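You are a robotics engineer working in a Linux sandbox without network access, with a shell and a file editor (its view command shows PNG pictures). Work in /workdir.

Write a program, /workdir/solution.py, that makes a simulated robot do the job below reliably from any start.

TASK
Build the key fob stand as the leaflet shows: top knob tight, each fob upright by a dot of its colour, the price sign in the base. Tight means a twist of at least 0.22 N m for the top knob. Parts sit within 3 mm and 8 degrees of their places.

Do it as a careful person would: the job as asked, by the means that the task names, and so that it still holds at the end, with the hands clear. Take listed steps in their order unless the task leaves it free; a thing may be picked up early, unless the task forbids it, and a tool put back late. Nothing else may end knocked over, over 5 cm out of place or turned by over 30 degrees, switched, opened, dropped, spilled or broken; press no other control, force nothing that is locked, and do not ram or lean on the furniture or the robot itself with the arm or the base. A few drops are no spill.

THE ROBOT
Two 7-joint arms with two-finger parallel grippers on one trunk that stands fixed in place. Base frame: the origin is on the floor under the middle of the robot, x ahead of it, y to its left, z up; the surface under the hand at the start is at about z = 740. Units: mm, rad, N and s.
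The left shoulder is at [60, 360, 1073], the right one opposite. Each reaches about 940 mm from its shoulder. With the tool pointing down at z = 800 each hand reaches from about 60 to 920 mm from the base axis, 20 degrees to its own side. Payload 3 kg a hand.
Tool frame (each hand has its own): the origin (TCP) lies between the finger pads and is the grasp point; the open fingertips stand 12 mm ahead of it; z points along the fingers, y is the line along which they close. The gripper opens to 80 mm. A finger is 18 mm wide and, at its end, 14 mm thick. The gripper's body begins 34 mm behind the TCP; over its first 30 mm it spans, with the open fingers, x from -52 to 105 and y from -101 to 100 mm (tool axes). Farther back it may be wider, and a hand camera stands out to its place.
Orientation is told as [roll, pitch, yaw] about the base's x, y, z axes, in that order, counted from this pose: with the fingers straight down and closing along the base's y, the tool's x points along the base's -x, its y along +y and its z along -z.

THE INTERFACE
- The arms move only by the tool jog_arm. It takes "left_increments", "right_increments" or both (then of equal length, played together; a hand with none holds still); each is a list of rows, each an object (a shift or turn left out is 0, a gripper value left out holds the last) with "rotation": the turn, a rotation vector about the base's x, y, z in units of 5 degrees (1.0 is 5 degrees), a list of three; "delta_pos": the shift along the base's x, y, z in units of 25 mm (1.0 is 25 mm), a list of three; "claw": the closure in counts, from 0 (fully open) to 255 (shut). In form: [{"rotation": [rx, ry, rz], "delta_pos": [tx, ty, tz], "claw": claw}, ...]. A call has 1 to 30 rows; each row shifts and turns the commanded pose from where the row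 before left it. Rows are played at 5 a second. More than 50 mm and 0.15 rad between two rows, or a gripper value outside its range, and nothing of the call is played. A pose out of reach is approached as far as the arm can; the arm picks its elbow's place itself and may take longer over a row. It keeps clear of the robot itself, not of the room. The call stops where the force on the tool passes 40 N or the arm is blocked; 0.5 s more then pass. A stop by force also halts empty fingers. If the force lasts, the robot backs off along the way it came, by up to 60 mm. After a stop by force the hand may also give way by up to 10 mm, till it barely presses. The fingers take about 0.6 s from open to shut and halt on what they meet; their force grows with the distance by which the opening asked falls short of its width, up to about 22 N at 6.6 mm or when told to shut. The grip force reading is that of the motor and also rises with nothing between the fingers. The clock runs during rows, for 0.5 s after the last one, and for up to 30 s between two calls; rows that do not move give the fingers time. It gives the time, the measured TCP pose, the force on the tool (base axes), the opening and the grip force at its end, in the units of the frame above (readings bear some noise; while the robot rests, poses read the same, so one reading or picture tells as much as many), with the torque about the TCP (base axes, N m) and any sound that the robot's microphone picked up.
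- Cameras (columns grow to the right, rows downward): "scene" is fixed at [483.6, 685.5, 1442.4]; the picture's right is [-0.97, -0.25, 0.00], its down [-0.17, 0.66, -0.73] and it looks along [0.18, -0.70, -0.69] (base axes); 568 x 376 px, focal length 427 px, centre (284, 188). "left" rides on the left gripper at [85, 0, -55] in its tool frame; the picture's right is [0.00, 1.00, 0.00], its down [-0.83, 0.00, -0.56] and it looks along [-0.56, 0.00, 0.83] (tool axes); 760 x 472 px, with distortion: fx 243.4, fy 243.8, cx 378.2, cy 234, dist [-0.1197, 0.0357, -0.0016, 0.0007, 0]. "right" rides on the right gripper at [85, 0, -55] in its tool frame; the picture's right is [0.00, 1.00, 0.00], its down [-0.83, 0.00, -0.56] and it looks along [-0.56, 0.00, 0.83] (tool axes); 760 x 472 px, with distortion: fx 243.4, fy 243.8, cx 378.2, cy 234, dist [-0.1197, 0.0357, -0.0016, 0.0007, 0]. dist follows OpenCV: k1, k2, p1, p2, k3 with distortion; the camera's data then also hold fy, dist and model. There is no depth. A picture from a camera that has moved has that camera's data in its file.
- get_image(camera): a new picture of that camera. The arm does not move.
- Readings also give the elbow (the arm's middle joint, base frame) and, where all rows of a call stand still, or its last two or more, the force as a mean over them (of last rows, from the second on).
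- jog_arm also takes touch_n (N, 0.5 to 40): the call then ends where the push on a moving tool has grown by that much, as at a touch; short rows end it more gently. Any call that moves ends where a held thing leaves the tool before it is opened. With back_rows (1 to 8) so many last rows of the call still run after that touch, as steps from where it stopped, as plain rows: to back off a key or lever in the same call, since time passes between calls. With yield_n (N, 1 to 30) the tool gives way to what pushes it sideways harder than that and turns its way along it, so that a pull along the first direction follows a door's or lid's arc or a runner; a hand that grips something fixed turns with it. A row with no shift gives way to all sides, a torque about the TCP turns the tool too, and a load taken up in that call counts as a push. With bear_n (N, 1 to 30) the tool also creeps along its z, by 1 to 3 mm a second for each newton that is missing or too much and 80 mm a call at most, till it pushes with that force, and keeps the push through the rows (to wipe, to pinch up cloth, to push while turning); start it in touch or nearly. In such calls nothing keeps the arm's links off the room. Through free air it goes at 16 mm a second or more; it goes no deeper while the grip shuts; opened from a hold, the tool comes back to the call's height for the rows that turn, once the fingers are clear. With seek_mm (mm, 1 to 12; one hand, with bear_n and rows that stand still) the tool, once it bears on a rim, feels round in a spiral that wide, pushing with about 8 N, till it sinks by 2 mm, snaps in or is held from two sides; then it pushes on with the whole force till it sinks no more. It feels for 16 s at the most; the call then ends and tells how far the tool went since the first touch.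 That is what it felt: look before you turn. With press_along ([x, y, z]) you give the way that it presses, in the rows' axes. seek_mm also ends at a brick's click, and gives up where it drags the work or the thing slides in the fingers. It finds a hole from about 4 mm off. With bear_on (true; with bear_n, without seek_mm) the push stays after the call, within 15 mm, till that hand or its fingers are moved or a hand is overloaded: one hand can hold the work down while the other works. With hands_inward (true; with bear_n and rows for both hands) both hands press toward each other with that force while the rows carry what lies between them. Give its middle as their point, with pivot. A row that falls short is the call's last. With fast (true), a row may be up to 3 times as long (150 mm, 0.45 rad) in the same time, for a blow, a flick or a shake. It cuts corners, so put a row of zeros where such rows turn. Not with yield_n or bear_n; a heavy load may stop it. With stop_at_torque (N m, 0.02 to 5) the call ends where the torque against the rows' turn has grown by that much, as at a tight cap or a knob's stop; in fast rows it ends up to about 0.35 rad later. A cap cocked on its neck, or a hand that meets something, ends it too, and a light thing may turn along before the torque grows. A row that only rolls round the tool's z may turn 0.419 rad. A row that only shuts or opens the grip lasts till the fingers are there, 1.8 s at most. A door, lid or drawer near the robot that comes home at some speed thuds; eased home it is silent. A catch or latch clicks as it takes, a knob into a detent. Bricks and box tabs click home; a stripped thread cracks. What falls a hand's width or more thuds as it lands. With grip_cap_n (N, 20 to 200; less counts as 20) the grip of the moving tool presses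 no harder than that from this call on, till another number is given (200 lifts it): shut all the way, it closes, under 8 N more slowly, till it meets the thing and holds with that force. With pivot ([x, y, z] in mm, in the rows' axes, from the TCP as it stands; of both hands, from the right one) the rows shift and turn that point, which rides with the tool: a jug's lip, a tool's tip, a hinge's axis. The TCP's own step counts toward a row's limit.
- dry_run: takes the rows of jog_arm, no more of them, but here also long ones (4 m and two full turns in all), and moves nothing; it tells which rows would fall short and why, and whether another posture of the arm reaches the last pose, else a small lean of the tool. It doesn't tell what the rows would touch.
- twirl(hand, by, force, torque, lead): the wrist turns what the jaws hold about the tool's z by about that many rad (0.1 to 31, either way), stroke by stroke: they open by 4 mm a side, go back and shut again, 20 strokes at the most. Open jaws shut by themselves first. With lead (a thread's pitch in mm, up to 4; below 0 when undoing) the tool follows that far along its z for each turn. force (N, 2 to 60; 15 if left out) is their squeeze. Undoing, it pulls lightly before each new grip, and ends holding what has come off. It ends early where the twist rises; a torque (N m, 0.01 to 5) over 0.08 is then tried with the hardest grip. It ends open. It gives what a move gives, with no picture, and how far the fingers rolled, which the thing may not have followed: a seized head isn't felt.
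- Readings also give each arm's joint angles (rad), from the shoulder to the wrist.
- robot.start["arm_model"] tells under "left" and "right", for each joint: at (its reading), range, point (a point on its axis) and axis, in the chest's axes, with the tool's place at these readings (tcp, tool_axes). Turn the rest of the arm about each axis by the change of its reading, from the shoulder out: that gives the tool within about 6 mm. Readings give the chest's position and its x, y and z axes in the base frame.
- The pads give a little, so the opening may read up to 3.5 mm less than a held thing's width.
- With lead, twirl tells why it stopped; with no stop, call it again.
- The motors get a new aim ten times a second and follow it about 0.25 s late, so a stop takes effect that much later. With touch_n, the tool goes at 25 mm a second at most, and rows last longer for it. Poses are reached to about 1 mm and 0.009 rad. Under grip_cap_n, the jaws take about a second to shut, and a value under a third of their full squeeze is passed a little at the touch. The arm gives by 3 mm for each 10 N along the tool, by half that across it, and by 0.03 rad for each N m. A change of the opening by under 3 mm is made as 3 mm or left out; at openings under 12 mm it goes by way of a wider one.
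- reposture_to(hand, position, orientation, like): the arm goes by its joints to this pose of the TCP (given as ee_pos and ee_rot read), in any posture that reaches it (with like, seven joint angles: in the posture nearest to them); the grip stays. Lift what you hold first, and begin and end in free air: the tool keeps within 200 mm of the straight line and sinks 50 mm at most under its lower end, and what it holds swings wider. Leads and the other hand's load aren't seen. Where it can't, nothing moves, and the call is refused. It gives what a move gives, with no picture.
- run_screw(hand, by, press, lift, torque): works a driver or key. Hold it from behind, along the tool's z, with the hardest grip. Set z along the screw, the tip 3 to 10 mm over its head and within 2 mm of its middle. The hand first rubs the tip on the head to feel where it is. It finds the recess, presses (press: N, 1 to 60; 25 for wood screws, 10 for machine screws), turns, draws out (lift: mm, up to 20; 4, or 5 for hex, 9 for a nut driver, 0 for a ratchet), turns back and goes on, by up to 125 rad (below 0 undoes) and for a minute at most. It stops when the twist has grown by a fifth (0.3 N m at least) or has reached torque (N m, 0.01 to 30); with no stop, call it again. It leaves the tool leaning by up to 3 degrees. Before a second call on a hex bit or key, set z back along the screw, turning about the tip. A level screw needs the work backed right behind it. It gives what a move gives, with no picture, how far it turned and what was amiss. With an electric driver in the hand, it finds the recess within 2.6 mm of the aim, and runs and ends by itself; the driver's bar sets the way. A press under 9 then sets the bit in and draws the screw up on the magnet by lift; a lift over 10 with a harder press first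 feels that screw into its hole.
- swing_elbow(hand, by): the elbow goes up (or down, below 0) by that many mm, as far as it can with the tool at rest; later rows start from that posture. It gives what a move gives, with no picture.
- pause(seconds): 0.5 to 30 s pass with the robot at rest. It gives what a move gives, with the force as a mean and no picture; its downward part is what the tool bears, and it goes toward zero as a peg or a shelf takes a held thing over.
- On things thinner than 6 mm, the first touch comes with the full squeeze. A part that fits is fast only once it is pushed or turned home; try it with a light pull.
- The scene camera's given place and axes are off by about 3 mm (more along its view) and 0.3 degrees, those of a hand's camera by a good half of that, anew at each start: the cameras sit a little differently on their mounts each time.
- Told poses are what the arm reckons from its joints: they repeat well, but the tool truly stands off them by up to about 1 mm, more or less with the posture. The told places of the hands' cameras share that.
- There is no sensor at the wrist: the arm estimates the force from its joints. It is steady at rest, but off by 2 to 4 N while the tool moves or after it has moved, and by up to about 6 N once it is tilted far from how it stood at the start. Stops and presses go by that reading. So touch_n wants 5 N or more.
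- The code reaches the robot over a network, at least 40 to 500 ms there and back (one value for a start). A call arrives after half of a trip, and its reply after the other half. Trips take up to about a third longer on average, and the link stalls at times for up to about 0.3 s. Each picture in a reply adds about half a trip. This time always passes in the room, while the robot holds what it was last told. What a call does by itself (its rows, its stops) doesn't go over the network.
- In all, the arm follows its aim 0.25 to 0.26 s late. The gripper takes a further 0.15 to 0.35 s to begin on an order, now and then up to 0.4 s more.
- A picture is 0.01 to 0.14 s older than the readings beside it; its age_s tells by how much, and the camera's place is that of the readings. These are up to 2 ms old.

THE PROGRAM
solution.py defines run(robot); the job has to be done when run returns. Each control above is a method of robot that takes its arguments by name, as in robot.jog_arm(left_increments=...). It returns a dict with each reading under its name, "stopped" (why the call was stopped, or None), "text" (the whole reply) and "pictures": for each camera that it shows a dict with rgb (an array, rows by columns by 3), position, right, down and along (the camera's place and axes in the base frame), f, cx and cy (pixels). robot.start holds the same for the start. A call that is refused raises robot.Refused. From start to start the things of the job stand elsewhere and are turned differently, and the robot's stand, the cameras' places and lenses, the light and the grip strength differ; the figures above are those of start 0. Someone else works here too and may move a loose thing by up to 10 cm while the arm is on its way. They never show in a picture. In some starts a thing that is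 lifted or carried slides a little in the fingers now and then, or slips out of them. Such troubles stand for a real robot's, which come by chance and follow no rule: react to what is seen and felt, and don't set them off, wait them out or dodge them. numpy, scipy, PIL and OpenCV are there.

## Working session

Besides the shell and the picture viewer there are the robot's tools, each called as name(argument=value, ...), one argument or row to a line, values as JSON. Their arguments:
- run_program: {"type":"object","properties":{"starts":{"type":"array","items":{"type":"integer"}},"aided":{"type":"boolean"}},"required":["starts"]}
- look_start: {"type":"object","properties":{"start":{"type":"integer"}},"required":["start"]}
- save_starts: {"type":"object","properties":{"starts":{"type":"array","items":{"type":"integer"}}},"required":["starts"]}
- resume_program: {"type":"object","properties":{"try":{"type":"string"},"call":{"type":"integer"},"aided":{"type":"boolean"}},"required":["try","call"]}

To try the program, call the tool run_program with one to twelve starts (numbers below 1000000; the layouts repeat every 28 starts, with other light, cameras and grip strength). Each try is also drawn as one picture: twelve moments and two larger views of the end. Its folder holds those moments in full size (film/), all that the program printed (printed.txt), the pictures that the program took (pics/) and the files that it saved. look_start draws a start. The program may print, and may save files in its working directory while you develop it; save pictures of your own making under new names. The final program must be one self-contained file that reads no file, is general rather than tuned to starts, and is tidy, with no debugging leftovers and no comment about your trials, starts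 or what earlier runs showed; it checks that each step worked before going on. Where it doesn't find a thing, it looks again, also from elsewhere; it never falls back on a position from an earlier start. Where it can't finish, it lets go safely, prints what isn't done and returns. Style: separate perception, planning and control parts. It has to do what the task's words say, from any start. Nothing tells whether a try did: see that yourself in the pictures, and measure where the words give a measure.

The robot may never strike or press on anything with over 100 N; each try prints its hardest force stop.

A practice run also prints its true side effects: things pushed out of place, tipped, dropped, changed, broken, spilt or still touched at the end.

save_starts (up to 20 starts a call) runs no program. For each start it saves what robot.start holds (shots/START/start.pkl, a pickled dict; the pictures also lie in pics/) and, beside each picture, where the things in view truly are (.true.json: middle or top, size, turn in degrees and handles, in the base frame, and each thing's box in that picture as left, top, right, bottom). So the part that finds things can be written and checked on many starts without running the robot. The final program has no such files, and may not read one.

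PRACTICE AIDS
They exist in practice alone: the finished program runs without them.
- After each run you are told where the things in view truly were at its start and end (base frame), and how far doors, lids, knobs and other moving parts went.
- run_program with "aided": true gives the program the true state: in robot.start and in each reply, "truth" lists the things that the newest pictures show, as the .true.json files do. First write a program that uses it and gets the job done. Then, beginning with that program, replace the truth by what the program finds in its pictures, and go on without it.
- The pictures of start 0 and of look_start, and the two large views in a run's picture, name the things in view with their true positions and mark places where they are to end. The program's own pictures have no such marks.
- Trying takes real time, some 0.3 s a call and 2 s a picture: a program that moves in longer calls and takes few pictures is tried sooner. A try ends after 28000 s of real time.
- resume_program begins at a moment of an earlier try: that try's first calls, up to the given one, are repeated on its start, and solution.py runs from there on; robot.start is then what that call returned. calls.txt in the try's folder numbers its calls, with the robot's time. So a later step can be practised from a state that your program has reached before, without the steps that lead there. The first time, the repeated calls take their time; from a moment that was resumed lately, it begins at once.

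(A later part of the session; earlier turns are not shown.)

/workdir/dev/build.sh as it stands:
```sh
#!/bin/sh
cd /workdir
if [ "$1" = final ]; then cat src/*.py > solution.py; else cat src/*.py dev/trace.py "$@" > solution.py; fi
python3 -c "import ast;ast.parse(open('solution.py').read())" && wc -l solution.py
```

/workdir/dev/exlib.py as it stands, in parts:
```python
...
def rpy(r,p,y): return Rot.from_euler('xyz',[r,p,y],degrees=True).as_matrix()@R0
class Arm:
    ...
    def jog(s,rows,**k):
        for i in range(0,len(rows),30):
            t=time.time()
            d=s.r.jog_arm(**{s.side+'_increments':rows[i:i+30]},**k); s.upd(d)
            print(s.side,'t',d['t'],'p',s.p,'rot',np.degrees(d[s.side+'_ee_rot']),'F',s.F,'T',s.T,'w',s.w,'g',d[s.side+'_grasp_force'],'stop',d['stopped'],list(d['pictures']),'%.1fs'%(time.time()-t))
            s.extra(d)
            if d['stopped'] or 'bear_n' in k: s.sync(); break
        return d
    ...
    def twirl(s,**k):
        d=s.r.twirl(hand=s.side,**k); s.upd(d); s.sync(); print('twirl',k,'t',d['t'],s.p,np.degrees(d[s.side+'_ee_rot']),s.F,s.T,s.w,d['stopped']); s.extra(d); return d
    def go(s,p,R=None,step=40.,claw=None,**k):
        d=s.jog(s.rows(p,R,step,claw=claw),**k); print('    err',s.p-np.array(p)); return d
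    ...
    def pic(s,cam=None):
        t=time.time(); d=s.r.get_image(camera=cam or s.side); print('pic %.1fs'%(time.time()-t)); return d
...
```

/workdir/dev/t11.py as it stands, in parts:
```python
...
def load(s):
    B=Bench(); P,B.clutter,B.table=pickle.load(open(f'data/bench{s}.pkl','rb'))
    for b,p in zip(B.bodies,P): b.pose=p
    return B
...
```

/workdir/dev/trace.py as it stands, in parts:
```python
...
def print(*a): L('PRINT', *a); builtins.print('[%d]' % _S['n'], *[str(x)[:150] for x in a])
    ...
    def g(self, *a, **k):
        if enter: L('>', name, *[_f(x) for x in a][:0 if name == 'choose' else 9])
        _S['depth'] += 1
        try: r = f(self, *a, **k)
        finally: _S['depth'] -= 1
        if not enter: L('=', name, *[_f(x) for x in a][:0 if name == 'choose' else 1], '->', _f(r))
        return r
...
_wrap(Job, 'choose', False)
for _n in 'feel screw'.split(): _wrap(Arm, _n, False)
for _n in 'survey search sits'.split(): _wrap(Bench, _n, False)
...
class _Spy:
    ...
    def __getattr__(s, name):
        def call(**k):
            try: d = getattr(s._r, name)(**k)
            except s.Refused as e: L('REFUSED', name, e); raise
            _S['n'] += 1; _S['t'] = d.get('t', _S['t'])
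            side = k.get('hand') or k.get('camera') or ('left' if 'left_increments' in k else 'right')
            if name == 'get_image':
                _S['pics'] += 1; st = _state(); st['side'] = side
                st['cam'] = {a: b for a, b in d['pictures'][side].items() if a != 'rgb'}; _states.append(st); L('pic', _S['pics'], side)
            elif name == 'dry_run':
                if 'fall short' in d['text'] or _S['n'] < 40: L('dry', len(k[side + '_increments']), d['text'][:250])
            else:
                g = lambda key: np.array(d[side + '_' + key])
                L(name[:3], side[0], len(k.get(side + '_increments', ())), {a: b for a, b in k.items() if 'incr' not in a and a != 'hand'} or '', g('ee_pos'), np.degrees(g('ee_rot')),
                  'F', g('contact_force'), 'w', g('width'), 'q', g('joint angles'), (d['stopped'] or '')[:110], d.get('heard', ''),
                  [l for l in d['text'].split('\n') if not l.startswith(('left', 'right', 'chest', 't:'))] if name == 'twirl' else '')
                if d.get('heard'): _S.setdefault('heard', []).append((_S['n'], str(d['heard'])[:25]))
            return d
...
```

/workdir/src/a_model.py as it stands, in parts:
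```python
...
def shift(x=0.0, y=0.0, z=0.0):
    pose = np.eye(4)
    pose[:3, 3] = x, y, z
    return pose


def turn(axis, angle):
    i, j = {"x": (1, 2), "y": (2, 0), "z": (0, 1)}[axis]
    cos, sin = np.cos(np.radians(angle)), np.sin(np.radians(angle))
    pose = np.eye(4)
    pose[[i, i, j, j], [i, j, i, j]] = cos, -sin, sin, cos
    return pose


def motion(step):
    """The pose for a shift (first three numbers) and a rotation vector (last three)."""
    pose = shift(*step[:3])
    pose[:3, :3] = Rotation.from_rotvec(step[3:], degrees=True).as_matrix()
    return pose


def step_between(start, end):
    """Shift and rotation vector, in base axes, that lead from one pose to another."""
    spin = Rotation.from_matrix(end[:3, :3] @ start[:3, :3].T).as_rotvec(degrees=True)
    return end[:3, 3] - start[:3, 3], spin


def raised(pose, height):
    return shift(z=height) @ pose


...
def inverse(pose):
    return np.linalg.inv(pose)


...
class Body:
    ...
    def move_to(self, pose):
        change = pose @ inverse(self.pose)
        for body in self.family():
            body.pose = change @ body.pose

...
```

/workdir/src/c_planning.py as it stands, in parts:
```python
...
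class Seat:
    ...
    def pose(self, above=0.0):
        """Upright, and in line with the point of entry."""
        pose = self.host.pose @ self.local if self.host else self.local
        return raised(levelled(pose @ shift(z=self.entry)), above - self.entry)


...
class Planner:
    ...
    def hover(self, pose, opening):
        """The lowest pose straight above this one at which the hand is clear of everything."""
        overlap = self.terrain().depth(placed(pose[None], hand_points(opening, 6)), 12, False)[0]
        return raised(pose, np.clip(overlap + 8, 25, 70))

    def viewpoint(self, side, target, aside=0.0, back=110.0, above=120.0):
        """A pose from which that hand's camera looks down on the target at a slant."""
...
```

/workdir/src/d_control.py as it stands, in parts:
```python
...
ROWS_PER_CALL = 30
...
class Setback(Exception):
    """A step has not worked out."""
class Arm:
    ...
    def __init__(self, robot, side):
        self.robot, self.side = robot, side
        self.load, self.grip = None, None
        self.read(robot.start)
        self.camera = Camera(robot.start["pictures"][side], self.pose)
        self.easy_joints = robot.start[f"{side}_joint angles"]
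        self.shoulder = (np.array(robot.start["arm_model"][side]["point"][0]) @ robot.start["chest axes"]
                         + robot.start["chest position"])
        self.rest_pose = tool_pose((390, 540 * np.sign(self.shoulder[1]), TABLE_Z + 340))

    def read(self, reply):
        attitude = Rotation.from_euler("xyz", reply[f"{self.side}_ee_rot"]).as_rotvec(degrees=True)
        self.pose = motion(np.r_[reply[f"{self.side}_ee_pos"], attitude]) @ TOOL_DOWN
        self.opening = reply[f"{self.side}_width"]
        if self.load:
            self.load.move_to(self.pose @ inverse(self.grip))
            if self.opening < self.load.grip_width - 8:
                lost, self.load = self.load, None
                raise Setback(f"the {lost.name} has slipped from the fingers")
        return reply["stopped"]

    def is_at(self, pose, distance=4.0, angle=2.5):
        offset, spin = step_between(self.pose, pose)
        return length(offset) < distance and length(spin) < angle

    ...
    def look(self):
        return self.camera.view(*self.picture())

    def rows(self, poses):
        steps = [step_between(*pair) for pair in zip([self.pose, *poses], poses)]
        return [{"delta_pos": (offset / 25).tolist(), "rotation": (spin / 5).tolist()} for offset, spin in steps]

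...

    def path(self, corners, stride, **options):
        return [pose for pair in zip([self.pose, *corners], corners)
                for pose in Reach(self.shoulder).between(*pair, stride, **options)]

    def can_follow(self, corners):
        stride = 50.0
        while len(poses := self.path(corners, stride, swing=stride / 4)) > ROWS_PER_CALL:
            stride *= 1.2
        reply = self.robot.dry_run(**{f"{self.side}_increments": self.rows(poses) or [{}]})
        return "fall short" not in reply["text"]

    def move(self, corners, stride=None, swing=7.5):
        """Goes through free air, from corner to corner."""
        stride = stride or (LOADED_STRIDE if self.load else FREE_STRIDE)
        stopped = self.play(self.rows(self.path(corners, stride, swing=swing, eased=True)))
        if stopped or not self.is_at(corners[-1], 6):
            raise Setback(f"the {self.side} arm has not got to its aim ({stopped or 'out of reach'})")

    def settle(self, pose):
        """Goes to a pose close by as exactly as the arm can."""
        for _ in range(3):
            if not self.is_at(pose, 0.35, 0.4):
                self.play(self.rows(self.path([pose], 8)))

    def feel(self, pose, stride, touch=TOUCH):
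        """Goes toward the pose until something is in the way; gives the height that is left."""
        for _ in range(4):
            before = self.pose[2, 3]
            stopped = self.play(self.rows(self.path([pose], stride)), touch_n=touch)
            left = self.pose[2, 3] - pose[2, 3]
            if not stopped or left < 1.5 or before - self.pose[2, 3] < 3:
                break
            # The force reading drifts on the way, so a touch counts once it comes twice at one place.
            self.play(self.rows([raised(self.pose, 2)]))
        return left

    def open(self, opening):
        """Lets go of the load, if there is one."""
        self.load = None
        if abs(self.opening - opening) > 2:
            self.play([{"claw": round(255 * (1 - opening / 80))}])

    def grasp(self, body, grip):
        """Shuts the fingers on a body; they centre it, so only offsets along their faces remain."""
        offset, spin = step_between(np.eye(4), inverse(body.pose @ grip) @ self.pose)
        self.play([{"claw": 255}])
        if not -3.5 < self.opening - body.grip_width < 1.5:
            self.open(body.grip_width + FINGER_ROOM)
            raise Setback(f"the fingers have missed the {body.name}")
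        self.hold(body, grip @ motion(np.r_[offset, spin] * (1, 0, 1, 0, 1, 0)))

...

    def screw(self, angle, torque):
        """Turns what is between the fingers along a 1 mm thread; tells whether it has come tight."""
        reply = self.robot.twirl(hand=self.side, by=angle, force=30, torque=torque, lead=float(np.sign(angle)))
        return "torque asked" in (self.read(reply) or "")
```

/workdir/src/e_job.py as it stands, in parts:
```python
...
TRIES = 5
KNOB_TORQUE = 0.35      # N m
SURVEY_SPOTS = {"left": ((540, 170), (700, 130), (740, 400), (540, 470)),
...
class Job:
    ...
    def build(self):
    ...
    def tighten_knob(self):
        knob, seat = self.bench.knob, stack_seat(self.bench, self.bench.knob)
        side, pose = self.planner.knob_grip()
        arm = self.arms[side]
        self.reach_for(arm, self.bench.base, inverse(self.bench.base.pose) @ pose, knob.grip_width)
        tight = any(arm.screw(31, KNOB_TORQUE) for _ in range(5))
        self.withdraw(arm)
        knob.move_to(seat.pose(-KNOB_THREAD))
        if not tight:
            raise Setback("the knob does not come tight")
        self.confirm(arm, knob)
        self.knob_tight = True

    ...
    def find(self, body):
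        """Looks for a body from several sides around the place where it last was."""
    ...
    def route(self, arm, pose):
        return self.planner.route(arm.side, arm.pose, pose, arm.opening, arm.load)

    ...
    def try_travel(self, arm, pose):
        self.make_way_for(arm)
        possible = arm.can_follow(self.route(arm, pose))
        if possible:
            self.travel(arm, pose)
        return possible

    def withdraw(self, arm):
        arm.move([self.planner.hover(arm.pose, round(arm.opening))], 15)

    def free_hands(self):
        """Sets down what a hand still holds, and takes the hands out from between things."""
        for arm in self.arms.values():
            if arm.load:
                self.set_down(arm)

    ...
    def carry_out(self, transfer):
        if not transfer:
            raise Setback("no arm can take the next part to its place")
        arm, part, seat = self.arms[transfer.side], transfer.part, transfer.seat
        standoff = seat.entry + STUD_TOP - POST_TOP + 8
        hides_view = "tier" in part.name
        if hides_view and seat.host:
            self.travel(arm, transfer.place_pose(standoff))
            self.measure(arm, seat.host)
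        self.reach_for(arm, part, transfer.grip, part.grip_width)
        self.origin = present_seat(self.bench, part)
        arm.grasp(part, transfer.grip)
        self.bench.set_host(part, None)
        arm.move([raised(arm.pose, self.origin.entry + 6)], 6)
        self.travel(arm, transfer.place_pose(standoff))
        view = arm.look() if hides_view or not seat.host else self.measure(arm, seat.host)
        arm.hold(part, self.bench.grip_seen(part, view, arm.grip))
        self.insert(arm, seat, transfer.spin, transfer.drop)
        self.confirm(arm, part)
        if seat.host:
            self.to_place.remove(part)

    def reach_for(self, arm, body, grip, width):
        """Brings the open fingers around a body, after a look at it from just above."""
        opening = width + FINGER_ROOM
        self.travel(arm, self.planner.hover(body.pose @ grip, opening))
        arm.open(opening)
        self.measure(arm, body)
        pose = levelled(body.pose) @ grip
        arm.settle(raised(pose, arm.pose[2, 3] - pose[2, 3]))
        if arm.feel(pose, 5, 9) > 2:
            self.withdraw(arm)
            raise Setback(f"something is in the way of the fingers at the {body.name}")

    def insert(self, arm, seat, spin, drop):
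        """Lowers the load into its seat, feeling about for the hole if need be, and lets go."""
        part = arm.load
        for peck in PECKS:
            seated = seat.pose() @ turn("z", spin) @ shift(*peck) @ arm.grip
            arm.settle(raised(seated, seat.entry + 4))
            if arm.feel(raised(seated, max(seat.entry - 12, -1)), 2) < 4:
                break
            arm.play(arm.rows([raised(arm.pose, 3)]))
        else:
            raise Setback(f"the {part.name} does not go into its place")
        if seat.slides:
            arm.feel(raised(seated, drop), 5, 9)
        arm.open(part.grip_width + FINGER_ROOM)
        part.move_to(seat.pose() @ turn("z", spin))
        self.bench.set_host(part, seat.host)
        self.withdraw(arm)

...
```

```bash
cd /workdir && grep -v "err\|^pic" $(ls -d runs/* | tail -1)/log.txt | sed -E 's/ +/ /g' | cut -c1-250
```

```text
twirl {'by': 31, 'force': 15, 'lead': 1.0} t 392.3 [738.3 -59. 961.5] [ -0.29 0.69 -81.02] [-2.2 -0.2 0.9] [ 0.11 -0.11 0.02] 54.7 None
 + fingers rolled 18.326
 + strokes 7
twirl {'by': 31, 'force': 15, 'lead': 1.0} t 458.7 [738.6 -59.2 959.2] [ 0.11 0.4 -81.82] [-2.6 3.2 -0.3] [-0.26 -0.28 0. ] 54.0 None
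 + fingers rolled 15.708
 + strokes 6
twirl {'by': 31, 'force': 15, 'lead': 1.0} t 515.3 [738.3 -59.2 958.6] [ -0.97 -1.03 115.22] [-2. 0.3 0.3] [-0.03 -0.18 0.06] 54.0 it turns too hard, or the strokes slip, at about 0.42 N m
 + fingers rolled 5.969
 + strokes 6
right t 519.0 p [738. -59.7 956.9] rot [-0.11 -0.11 10.03] F [-1.9 0.1 1.1] T [-0.06 -0.12 0.03] w 54.0 g 0.0 stop None [] 1.7s
right t 522.6 p [738.1 -59.8 957.4] rot [ 0. 0.17 120.38] F [0.4 2.1 0. ] T [-0.09 0.08 0.13] w 54.0 g 0.0 stop None [] 1.6s
right t 524.5 p [738.1 -59.7 957.4] rot [ -0.11 0.17 120.21] F [-0.7 1. 0.2] T [ 0.03 -0.05 0.14] w 35.6 g 38.8 stop None [] 3.0s
right t 526.9 p [738.2 -59.7 957.4] rot [ -0.17 0.17 120.21] F [-4.2 -1. 12.8] T [-0.05 0.17 0.09] w 35.6 g 39.2 stop None [] 4.9s
right t 528.2 p [738.2 -60. 957.4] rot [ -0.29 0.23 118.77] F [-2.9 -3.2 10.5] T [0.01 0.2 0.58] w 35.6 g 39.2 stop None [] 2.9s
right t 529.6 p [738.2 -60.2 957.4] rot [ -0.29 0.17 117. ] F [-1.3 -0.3 -0.8] T [-0.09 -0.2 -0.01] w 35.3 g 38.9 stop stopped in row 3 (right hand): the torque grew by the amount asked; the commanded pose is now the measured one [] 2.8s
 + stopped in row 3 (right hand) the torque grew by the amount asked; the commanded pose is now the measured one
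right t 530.8 p [738. -60.2 957.6] rot [ -0.29 0.23 117.63] F [ 0.2 0.6 -1.8] T [-0.05 -0.02 0.23] w 48.2 g 0.0 stop None [] 1.5s
right t 532.4 p [738. -60.3 957.5] rot [ -0.29 0.23 117.63] F [ 0.1 0.5 -1.8] T [-0.02 -0.01 0.21] w 35.3 g 38.9 stop None [] 2.4s
right t 534.6 p [738.1 -60.2 957.5] rot [ -0.4 0.23 117.51] F [-3.2 -1.2 10.5] T [-0.11 0.12 0.25] w 35.3 g 38.7 stop None [] 4.8s
UNDO
right t 536.0 p [738.2 -60.2 957.5] rot [ -0.4 0.17 117.8 ] F [-3.9 -1.3 12.4] T [-0.12 0.2 -0.25] w 35.3 g 38.9 stop None [] 3.1s
right t 537.4 p [738.3 -60.2 957.5] rot [ -0.52 0.23 118.6 ] F [-4.4 -1.2 12.9] T [-0.21 0.35 -0.14] w 35.3 g 38.9 stop None [] 3.2s
right t 538.8 p [738.5 -60.1 957.4] rot [ -0.52 0.11 119.46] F [-5.9 -0.1 12.4] T [-0.13 0. -0.22] w 35.3 g 39.2 stop None [] 3.0s
right t 540.3 p [738.8 -59.9 957.4] rot [ -0.63 0. 120.61] F [-5.5 -1.4 11.9] T [ 0.01 0.03 -0.26] w 35.3 g 39.1 stop None [] 3.5s
right t 541.7 p [739. -59.8 957.4] rot [ -0.63 0. 121.7 ] F [-5. -0.2 11.8] T [ 0.13 0.18 -0.25] w 35.3 g 38.9 stop None [] 3.5s
right t 543.1 p [739.1 -59.7 957.4] rot [ -0.63 0. 122.61] F [-4.2 -0.7 12.9] T [-0.15 0.14 -0.17] w 35.3 g 39.2 stop None [] 3.2s
right t 544.5 p [739.2 -59.7 957.4] rot [ -0.69 0.11 123.7 ] F [-0.4 1.4 10.4] T [-0.03 0.23 -0.26] w 35.3 g 39.4 stop None [] 3.3s
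right t 545.9 p [739.3 -59.6 957.3] rot [ -0.57 0.11 124.79] F [-3.4 0.5 13.5] T [-0.29 -0.04 -0.15] w 35.3 g 39.0 stop None [] 3.0s
right t 548.1 p [740.4 -57.3 957.3] rot [ -0.57 0.29 165.18] F [ 6.1 6.2 12.4] T [-0.2 0.17 -0.02] w 35.3 g 38.9 stop None [] 5.2s
REDO
right t 554.1 p [738.5 -60.1 957.1] rot [ -0.52 0.06 128.11] F [-1.7 1.2 -0.1] T [-0.23 -0.24 -0.06] w 35.3 g 38.7 stop stopped in row 20 (right hand): the torque grew by the amount asked; the commanded pose is now the measured one [] 14.9s
 + stopped in row 20 (right hand) the torque grew by the amount asked; the commanded pose is now the measured one
right t 555.4 p [738.5 -60.1 957.1] rot [ -0.52 0.06 128.11] F [-1.6 1.6 0. ] T [-0.28 -0.07 -0.07] w 35.3 g 39.2 stop None [] 3.1s
right t 556.6 p [738.5 -60. 957.1] rot [ -0.52 0.06 128.11] F [-1.2 2.1 -0.2] T [-0.23 -0.08 0.01] w 48.2 g 0.0 stop None [] 2.0s
right t 557.8 p [738.5 -60.1 957.1] rot [ -0.52 0.06 128.11] F [-1.2 2.1 -0.2] T [-0.24 -0.07 0.01] w 48.2 g 0.0 stop None [] 0.6s
```

```bash
cd /workdir && ls runs/013_start28/pics | grep png; python3 - <<'E'
import cv2,glob,numpy as np
f=[x for x in sorted(glob.glob('/workdir/runs/013_start28/pics/*right.png'))]
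ims=[cv2.resize(cv2.imread(x),None,fx=.5,fy=.5) for x in f]
for im,x in zip(ims,f): cv2.putText(im,x[-13:],(5,20),0,.6,(0,255,255),2)
ims+= [0*ims[0]]*(-len(ims)%3)
cv2.imwrite('/workdir/tmp/a.png',np.vstack([np.hstack(ims[i:i+3]) for i in range(0,len(ims),3)]))
E
```

```text
226_right.png
230_right.png
233_right.png
235_right.png
249_right.png
251_right.png
255_right.png
```

View /workdir/tmp/a.png

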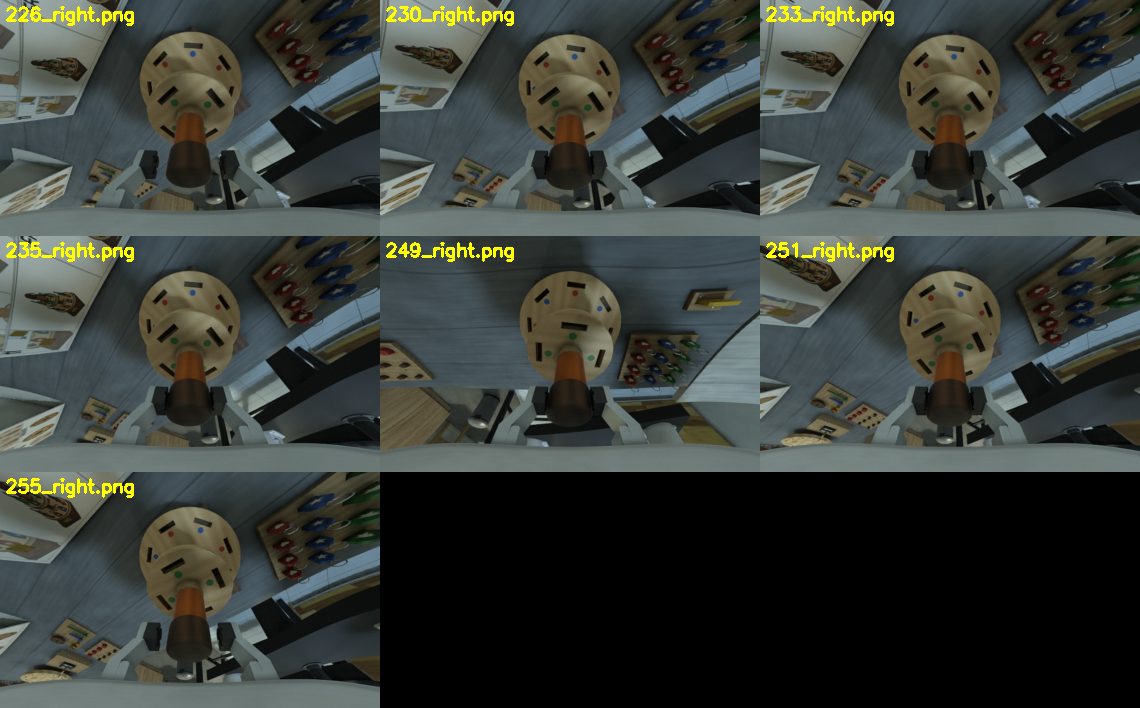

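```bash
cd /workdir && cat > dev/ex9.py <<'E'
def run(robot):
    A=Arm(robot,'right')
    for k in range(2): d=A.twirl(by=31,force=15,lead=1.0)
    A.twirl(by=3.5,force=15,lead=1.0)
    p=np.array([738.7,-59,957.])
    A.go(p,rpy(0,0,40)); A.go(p,rpy(0,0,200)); A.jog([{'claw':255}]); A.pic()
    A.jog([{}]*8,bear_n=15)
    for k in range(70):
        d=A.jog([{'rotation':[0,0,-.4]}]*2+[{}]*2,bear_n=15)
        if k%5==4: A.pic()
        if d.get('heard'): break
    A.pic()
    A.jog([{'claw':100}]); A.jog([{}]*3); A.pic()
E
cat dev/exlib.py dev/ex9.py > solution.py
```

```text
(no output)
```

resume_program(
  try="012_start28",
  call=184,
)

```text
start 28: the program ran to its end; ended at 602 s after 96 calls; force stops 0; side effects: stand knob is still touched; picture: runs/014_start28/film.png
truly, at the start (base frame, mm): stand base middle [710.0, -51.0, 847.0], turned -104.0 degrees; short sleeve middle [552.0, -41.0, 750.0], turned -76.0 degrees; long sleeve middle [588.0, 247.0, 767.0], turned -62.0 degrees; orange sleeve middle [688.0, 358.0, 762.0], turned -148.0 degrees; large tier middle [770.0, 176.0, 755.0], turned -16.0 degrees; small tier middle [770.0, -241.0, 755.0], turned -121.0 degrees; red key fob middle [528.0, -184.0, 778.0], turned -104.0 degrees; blue key fob middle [514.0, -244.0, 778.0], turned -104.0 degrees; red key fob middle [567.0, -194.0, 778.0], turned -104.0 degrees; blue key fob middle [552.0, -254.0, 778.0], turned -104.0 degrees; red key fob middle [606.0, -203.0, 778.0], turned -104.0 degrees; blue key fob middle [591.0, -263.0, 778.0], turned -104.0 degrees; red key fob middle [645.0, -213.0, 778.0], turned -104.0 degrees; blue key fob middle [630.0, -273.0, 778.0], turned -104.0 degrees; green key fob middle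 [499.0, -305.0, 778.0], turned -104.0 degrees; green key fob middle [538.0, -314.0, 778.0], turned -104.0 degrees
truly, at the end (base frame, mm): stand base middle [673.0, -33.0, 847.0], turned -109.0 degrees; long sleeve middle [702.0, -44.0, 841.0], turned -63.0 degrees; orange sleeve middle [701.0, -44.0, 920.0], turned 176.0 degrees; large tier middle [701.0, -44.0, 799.0], turned -20.0 degrees; small tier middle [701.0, -43.0, 883.0], turned -111.0 degrees; red key fob middle [528.0, -184.0, 778.0], turned -104.0 degrees; blue key fob middle [514.0, -244.0, 778.0], turned -104.0 degrees; red key fob middle [567.0, -194.0, 778.0], turned -104.0 degrees; blue key fob middle [552.0, -254.0, 778.0], turned -104.0 degrees; red key fob middle [606.0, -203.0, 778.0], turned -104.0 degrees; blue key fob middle [591.0, -263.0, 778.0], turned -104.0 degrees; red key fob middle [645.0, -213.0, 778.0], turned -104.0 degrees; blue key fob middle [630.0, -273.0, 778.0], turned -104.0 degrees; green key fob middle [499.0, -305.0, 778.0], turned -104.0 degrees; green key fob middle [538.0, -314.0, 778.0], turned -104.0 degrees; green key fob middle [577.0, -324.0, 778.0], turned -104.0 degrees
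```

```bash
cd /workdir && R=$(ls -d runs/* | tail -1); grep "twirl\| + " $R/log.txt | sed -E 's/ +/ /g' | cut -c1-200; grep "^right" $R/log.txt | tr -d '[]' | awk '{printf "%s:%s(%s) ", $11,$19,$15}'; python3 - <<E
import cv2,glob,numpy as np
f=[x for x in sorted(glob.glob('$R/pics/*right.png'))]
ims=[cv2.resize(cv2.imread(x),None,fx=.35,fy=.35) for x in f]
ims+= [0*ims[0]]*(-len(ims)%5)
cv2.imwrite('/workdir/tmp/a.png',np.vstack([np.hstack(ims[i:i+5]) for i in range(0,len(ims),5)]))
E
```

```text
twirl {'by': 31, 'force': 15, 'lead': 1.0} t 392.3 [738.3 -59. 961.5] [ -0.29 0.69 -81.02] [-2.2 -0.2 0.9] [ 0.11 -0.11 0.02] 54.7 None
 + fingers rolled 18.326
 + strokes 7
twirl {'by': 31, 'force': 15, 'lead': 1.0} t 458.7 [738.6 -59.2 959.2] [ 0.11 0.4 -81.82] [-2.6 3.2 -0.3] [-0.26 -0.28 0. ] 54.0 None
 + fingers rolled 15.708
 + strokes 6
twirl {'by': 3.5, 'force': 15, 'lead': 1.0} t 487.7 [738.7 -59.7 958.6] [ 0.23 -0.63 78.61] [-1. 0.8 0.3] [-0.07 -0.09 0.09] 54.4 None
 + fingers rolled 3.491
 + strokes 3
 + stopped in row 4 (right hand) the held thing left the tool; the commanded pose is now the measured one
39.88:0.1(-0.7) -160.08:0.1(0.6) -160.2:0.08(1.6) -160.2:0.09(14.6) -163.98:0.12(13.7) -167.82:0.12(13.8) -171.89:0.12(14.8) -176.07:0.14(14.8) 179.79:0.15(14.9) 176.13:0.04(16.4) 172.12:0.08(14.5) 167.99:0.16(15.) 163.98:0.1(14.) 159.91:0.16(15.2) 156.02:0.14(15.7) 151.89:0.1(14.6) 147.94:0.14(15.8) 144.04:0.12(13.5) 140.09:0.2(15.1) 136.31:0.18(15.6) 132.12:0.24(14.7) 128.29:0.29(14.2) 124.5:0.3(14.4) 120.49:0.47(17.8) 116.83:0.55(14.7) 112.93:0.57(16.5) 108.69:0.6(15.6) 104.91:0.54(15.2) 101.18:0.65(14.7) 97.23:0.63(15.8) 92.88:0.6(15.) 89.04:0.77(15.4) 85.43:0.96(17.4) 81.59:0.78(13.8) 77.29:0.91(16.3) 73.4:0.87(15.) 69.39:0.88(14.6) 64.57:0.5(15.6) 60.73:0.45(15.)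 57.01:0.71(15.5) 53.51:1.1(15.1) 48.87:0.5(13.5) 44.81:0.66(16.1) 40.45:0.3(16.1) 36.61:0.41(14.5) 32.72:0.44(14.) 28.71:0.05(-1.1) 24.41:0.15(12.9) 20.8:0.24(15.5) 16.79:0.15(15.9) 12.61:0.11(15.9) 8.37:0.22(13.7) 4.58:0.19(13.1) 0.4:0.16(15.4) -3.5:0.13(15.6) -7.22:0.22(14.8) -11.4:0.21(13.4) -15.3:0.23(15.8) -19.42:0.26(14.5) -22.98:0.28(15.1) -27.27:0.35(16.2) -31.28:0.21(16.) -35.18:0.14(13.7) -39.08:0.25(15.8) -43.32:0.33(15.2) -47.04:0.32(15.4) -51.22:0.39(14.9) -55.12:0.23(14.8) -59.01:0.34(14.) -63.2:0.29(14.9) -67.09:0.32(14.4) -71.28:0.33(15.9) -74.89:0.4(16.2) -79.01:0.5(14.9) -78.9:0.16(-0.3) -78.9:0.16(-0.3) 
```

View /workdir/tmp/a.png

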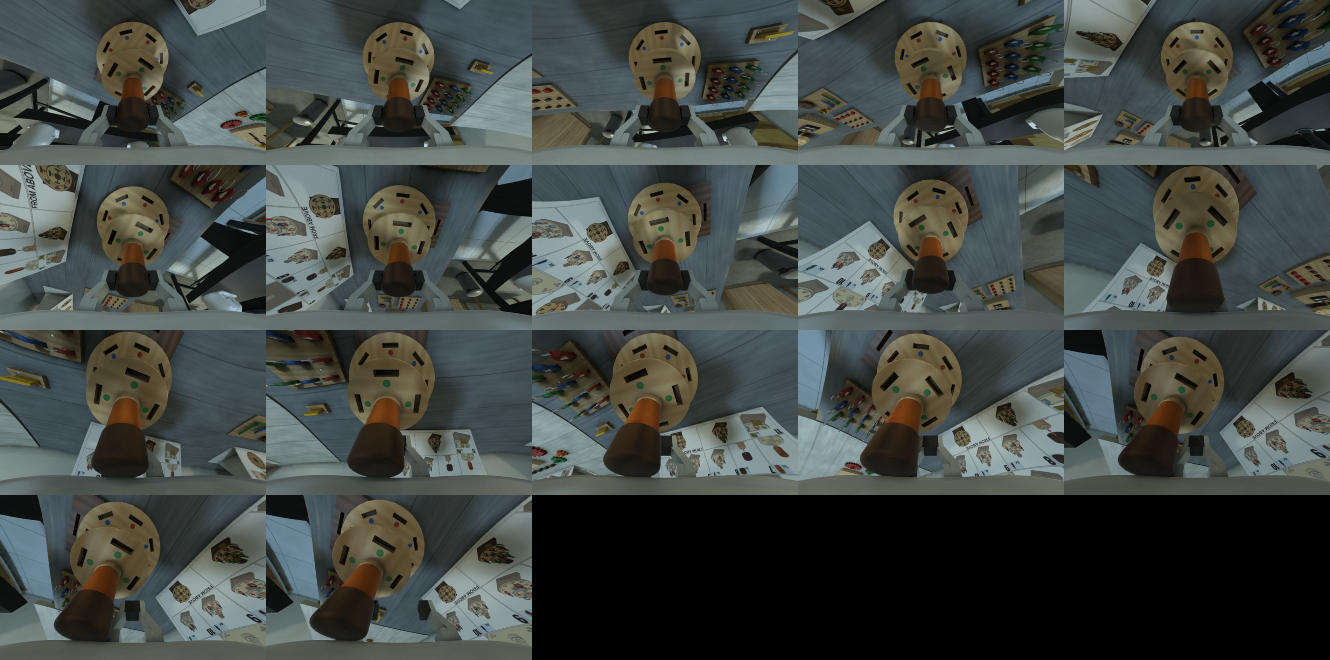

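```bash
cd /workdir
python3 - <<'E'
s=open('src/d_control.py').read()
s=s.replace('''        self.read(robot.start)
''','''        self.read(robot.start)
        self.aim = self.pose
''')
a=s.index('    def read(self'); b=s.index('    def is_at(')
s=s[:a]+'''    def read(self, reply, aim=None):
        """`aim` is where the call has left the commanded pose, unless it has stopped."""
        attitude = Rotation.from_euler("xyz", reply[f"{self.side}_ee_rot"]).as_rotvec(degrees=True)
        self.pose = motion(np.r_[reply[f"{self.side}_ee_pos"], attitude]) @ TOOL_DOWN
        self.opening, self.twist = reply[f"{self.side}_width"], reply[f"{self.side}_wrist_torque"][2]
        stopped = reply["stopped"] or ""
        if aim is None or stopped and "row's line" not in stopped:
            aim = self.pose
        self.aim = raised(aim, self.pose[2, 3] - aim[2, 3]) if stopped else aim
        if self.load:
            self.load.move_to(self.pose @ inverse(self.grip))
            if self.opening < self.load.grip_width - 8:
                lost, self.load = self.load, None
                raise Setback(f"the {lost.name} has slipped from the fingers")
        return stopped

'''+s[b:]
a=s.index('    def rows(self'); b=s.index('    def path(')
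s=s[:a]+'''    def rows(self, poses, **extra):
        steps = [step_between(*pair) for pair in zip([self.aim, *poses], poses)]
        return {f"{self.side}_increments": [{"delta_pos": (offset / 25).tolist(), "rotation": (spin / 5).tolist(), **extra}
                                            for offset, spin in steps]}

    def play(self, poses, **options):
        """Gives the reason for a stop, if there is one."""
        for first in range(0, len(poses), ROWS_PER_CALL):
            batch = poses[first:first + ROWS_PER_CALL]
            stopped = self.read(self.robot.jog_arm(**self.rows(batch), **options), batch[-1])
            if stopped:
                return stopped
        return ""

    def drive_fingers(self, opening):
        self.read(self.robot.jog_arm(**self.rows([self.aim], claw=round(255 * (1 - opening / 80)))), self.aim)

'''+s[b:]
s=s.replace("zip([self.pose, *corners], corners)","zip([self.aim, *corners], corners)")
s=s.replace('''        reply = self.robot.dry_run(**{f"{self.side}_increments": self.rows(poses) or [{}]})
        return "fall short" not in reply["text"]''','''        return not poses or "fall short" not in self.robot.dry_run(**self.rows(poses))["text"]''')
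s=s.replace("self.play(self.rows(self.path(corners, stride, swing=swing, eased=True)))","self.play(self.path(corners, stride, swing=swing, eased=True))")
a=s.index('    def settle('); b=s.index('    def feel(')
s=s[:a]+s[b:]
s=s.replace("self.play(self.rows(self.path([pose], stride)), touch_n=touch)","self.play(self.path([pose], stride), touch_n=touch)")
s=s.replace("self.play(self.rows([raised(self.pose, 2)]))","self.play([raised(self.aim, 2)])")
s=s.replace('''self.play([{"claw": round(255 * (1 - opening / 80))}])''','self.drive_fingers(opening)').replace('''self.play([{"claw": 255}])''','self.drive_fingers(0)')
a=s.index('    def screw(')
s=s[:a]+'''    def run_down(self):
        """Turns what is between the fingers along a 1 mm thread; tells whether it has met its seat."""
        return bool(self.read(self.robot.twirl(hand=self.side, by=31, force=30, torque=0.2, lead=1.0)))

    def wring(self, pose, torque):
        """Turns clockwise while pressing down, which keeps the work from turning; tells whether the torque is met."""
        idle = [self.twist]
        self.move([pose])
        idle.append(self.twist)
        self.drive_fingers(0)
        self.play([self.aim] * 8, bear_n=15)
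        rest, twists = np.median(idle + [self.twist]), [0.0, 0.0]
        while np.mean(twists[-2:]) < torque and len(twists) < 24:
            steps = [self.aim @ turn("z", angle) for angle in (2, 4, 4, 4)]
            if self.play(steps, bear_n=15):
                break
            twists.append(self.twist - rest)
        self.aim = self.pose
        self.open(self.opening + FINGER_ROOM)
        return np.mean(twists[-2:]) >= torque


'''
open('src/d_control.py','w').write(s)
s=open('src/e_job.py').read()
s=s.replace('KNOB_TORQUE = 0.35 ','KNOB_TORQUE = 0.45 ')
s=s.replace('''        tight = any(arm.screw(31, KNOB_TORQUE) for _ in range(5))
''','''        tight = any(arm.run_down() and arm.wring(shift(*arm.pose[:3, 3] - pose[:3, 3]) @ pose, KNOB_TORQUE)
                    for _ in range(7))
''')
s=s.replace("arm.settle(raised(pose, arm.pose[2, 3] - pose[2, 3]))","arm.move([raised(pose, arm.aim[2, 3] - pose[2, 3])])")
s=s.replace("arm.settle(raised(seated, seat.entry + 4))","arm.move([raised(seated, arm.aim[2, 3] - seated[2, 3])])")
s=s.replace("if arm.feel(raised(seated, max(seat.entry - 12, -1)), 2) < 4:","if arm.feel(raised(seated, max(seat.entry - 12, -1)), 3) < 4:")
s=s.replace("arm.play(arm.rows([raised(arm.pose, 3)]))","arm.play([raised(arm.aim, 4)])")
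s=s.replace("arm.move([raised(arm.pose,","arm.move([raised(arm.aim,").replace("self.planner.hover(arm.pose,","self.planner.hover(arm.aim,").replace("self.planner.route(arm.side, arm.pose,","self.planner.route(arm.side, arm.aim,")
open('src/e_job.py','w').write(s)
s=open('dev/trace.py').read()
s=s.replace("'feel screw'","'feel run_down wring'").replace("'F', g('contact_force'), 'w'","'F', g('contact_force'), 'Tz %.2f' % g('wrist_torque')[2], 'w'")
open('dev/trace.py','w').write(s)
E
cat > dev/skip.py <<'E'

# dev: photograph and skip what has slipped
def _persist(self, step, *arguments):
    for _ in range(3):
        try:
            return step(*arguments)
        except Setback as setback:
            print(str(setback))
            if 'slipped' in str(setback) and 'base' not in str(setback):
                part = arguments[0]
                part.move_to(shift(*part.pose[:2, 3], TABLE_Z))
                if part in self.bench.stack:
                    self.find(part); continue
                for aside in (0, 60, -60):
                    arm = self.arms['right']; arm.open(80)
                    if self.try_travel(arm, self.planner.viewpoint('right', part.middle, aside, 40, 130)): arm.look()
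                return
            self.free_hands()
    raise Setback("tries have failed")
Job.persist = _persist
E
dev/build.sh dev/skip.py
```

```text
1680 solution.py
```

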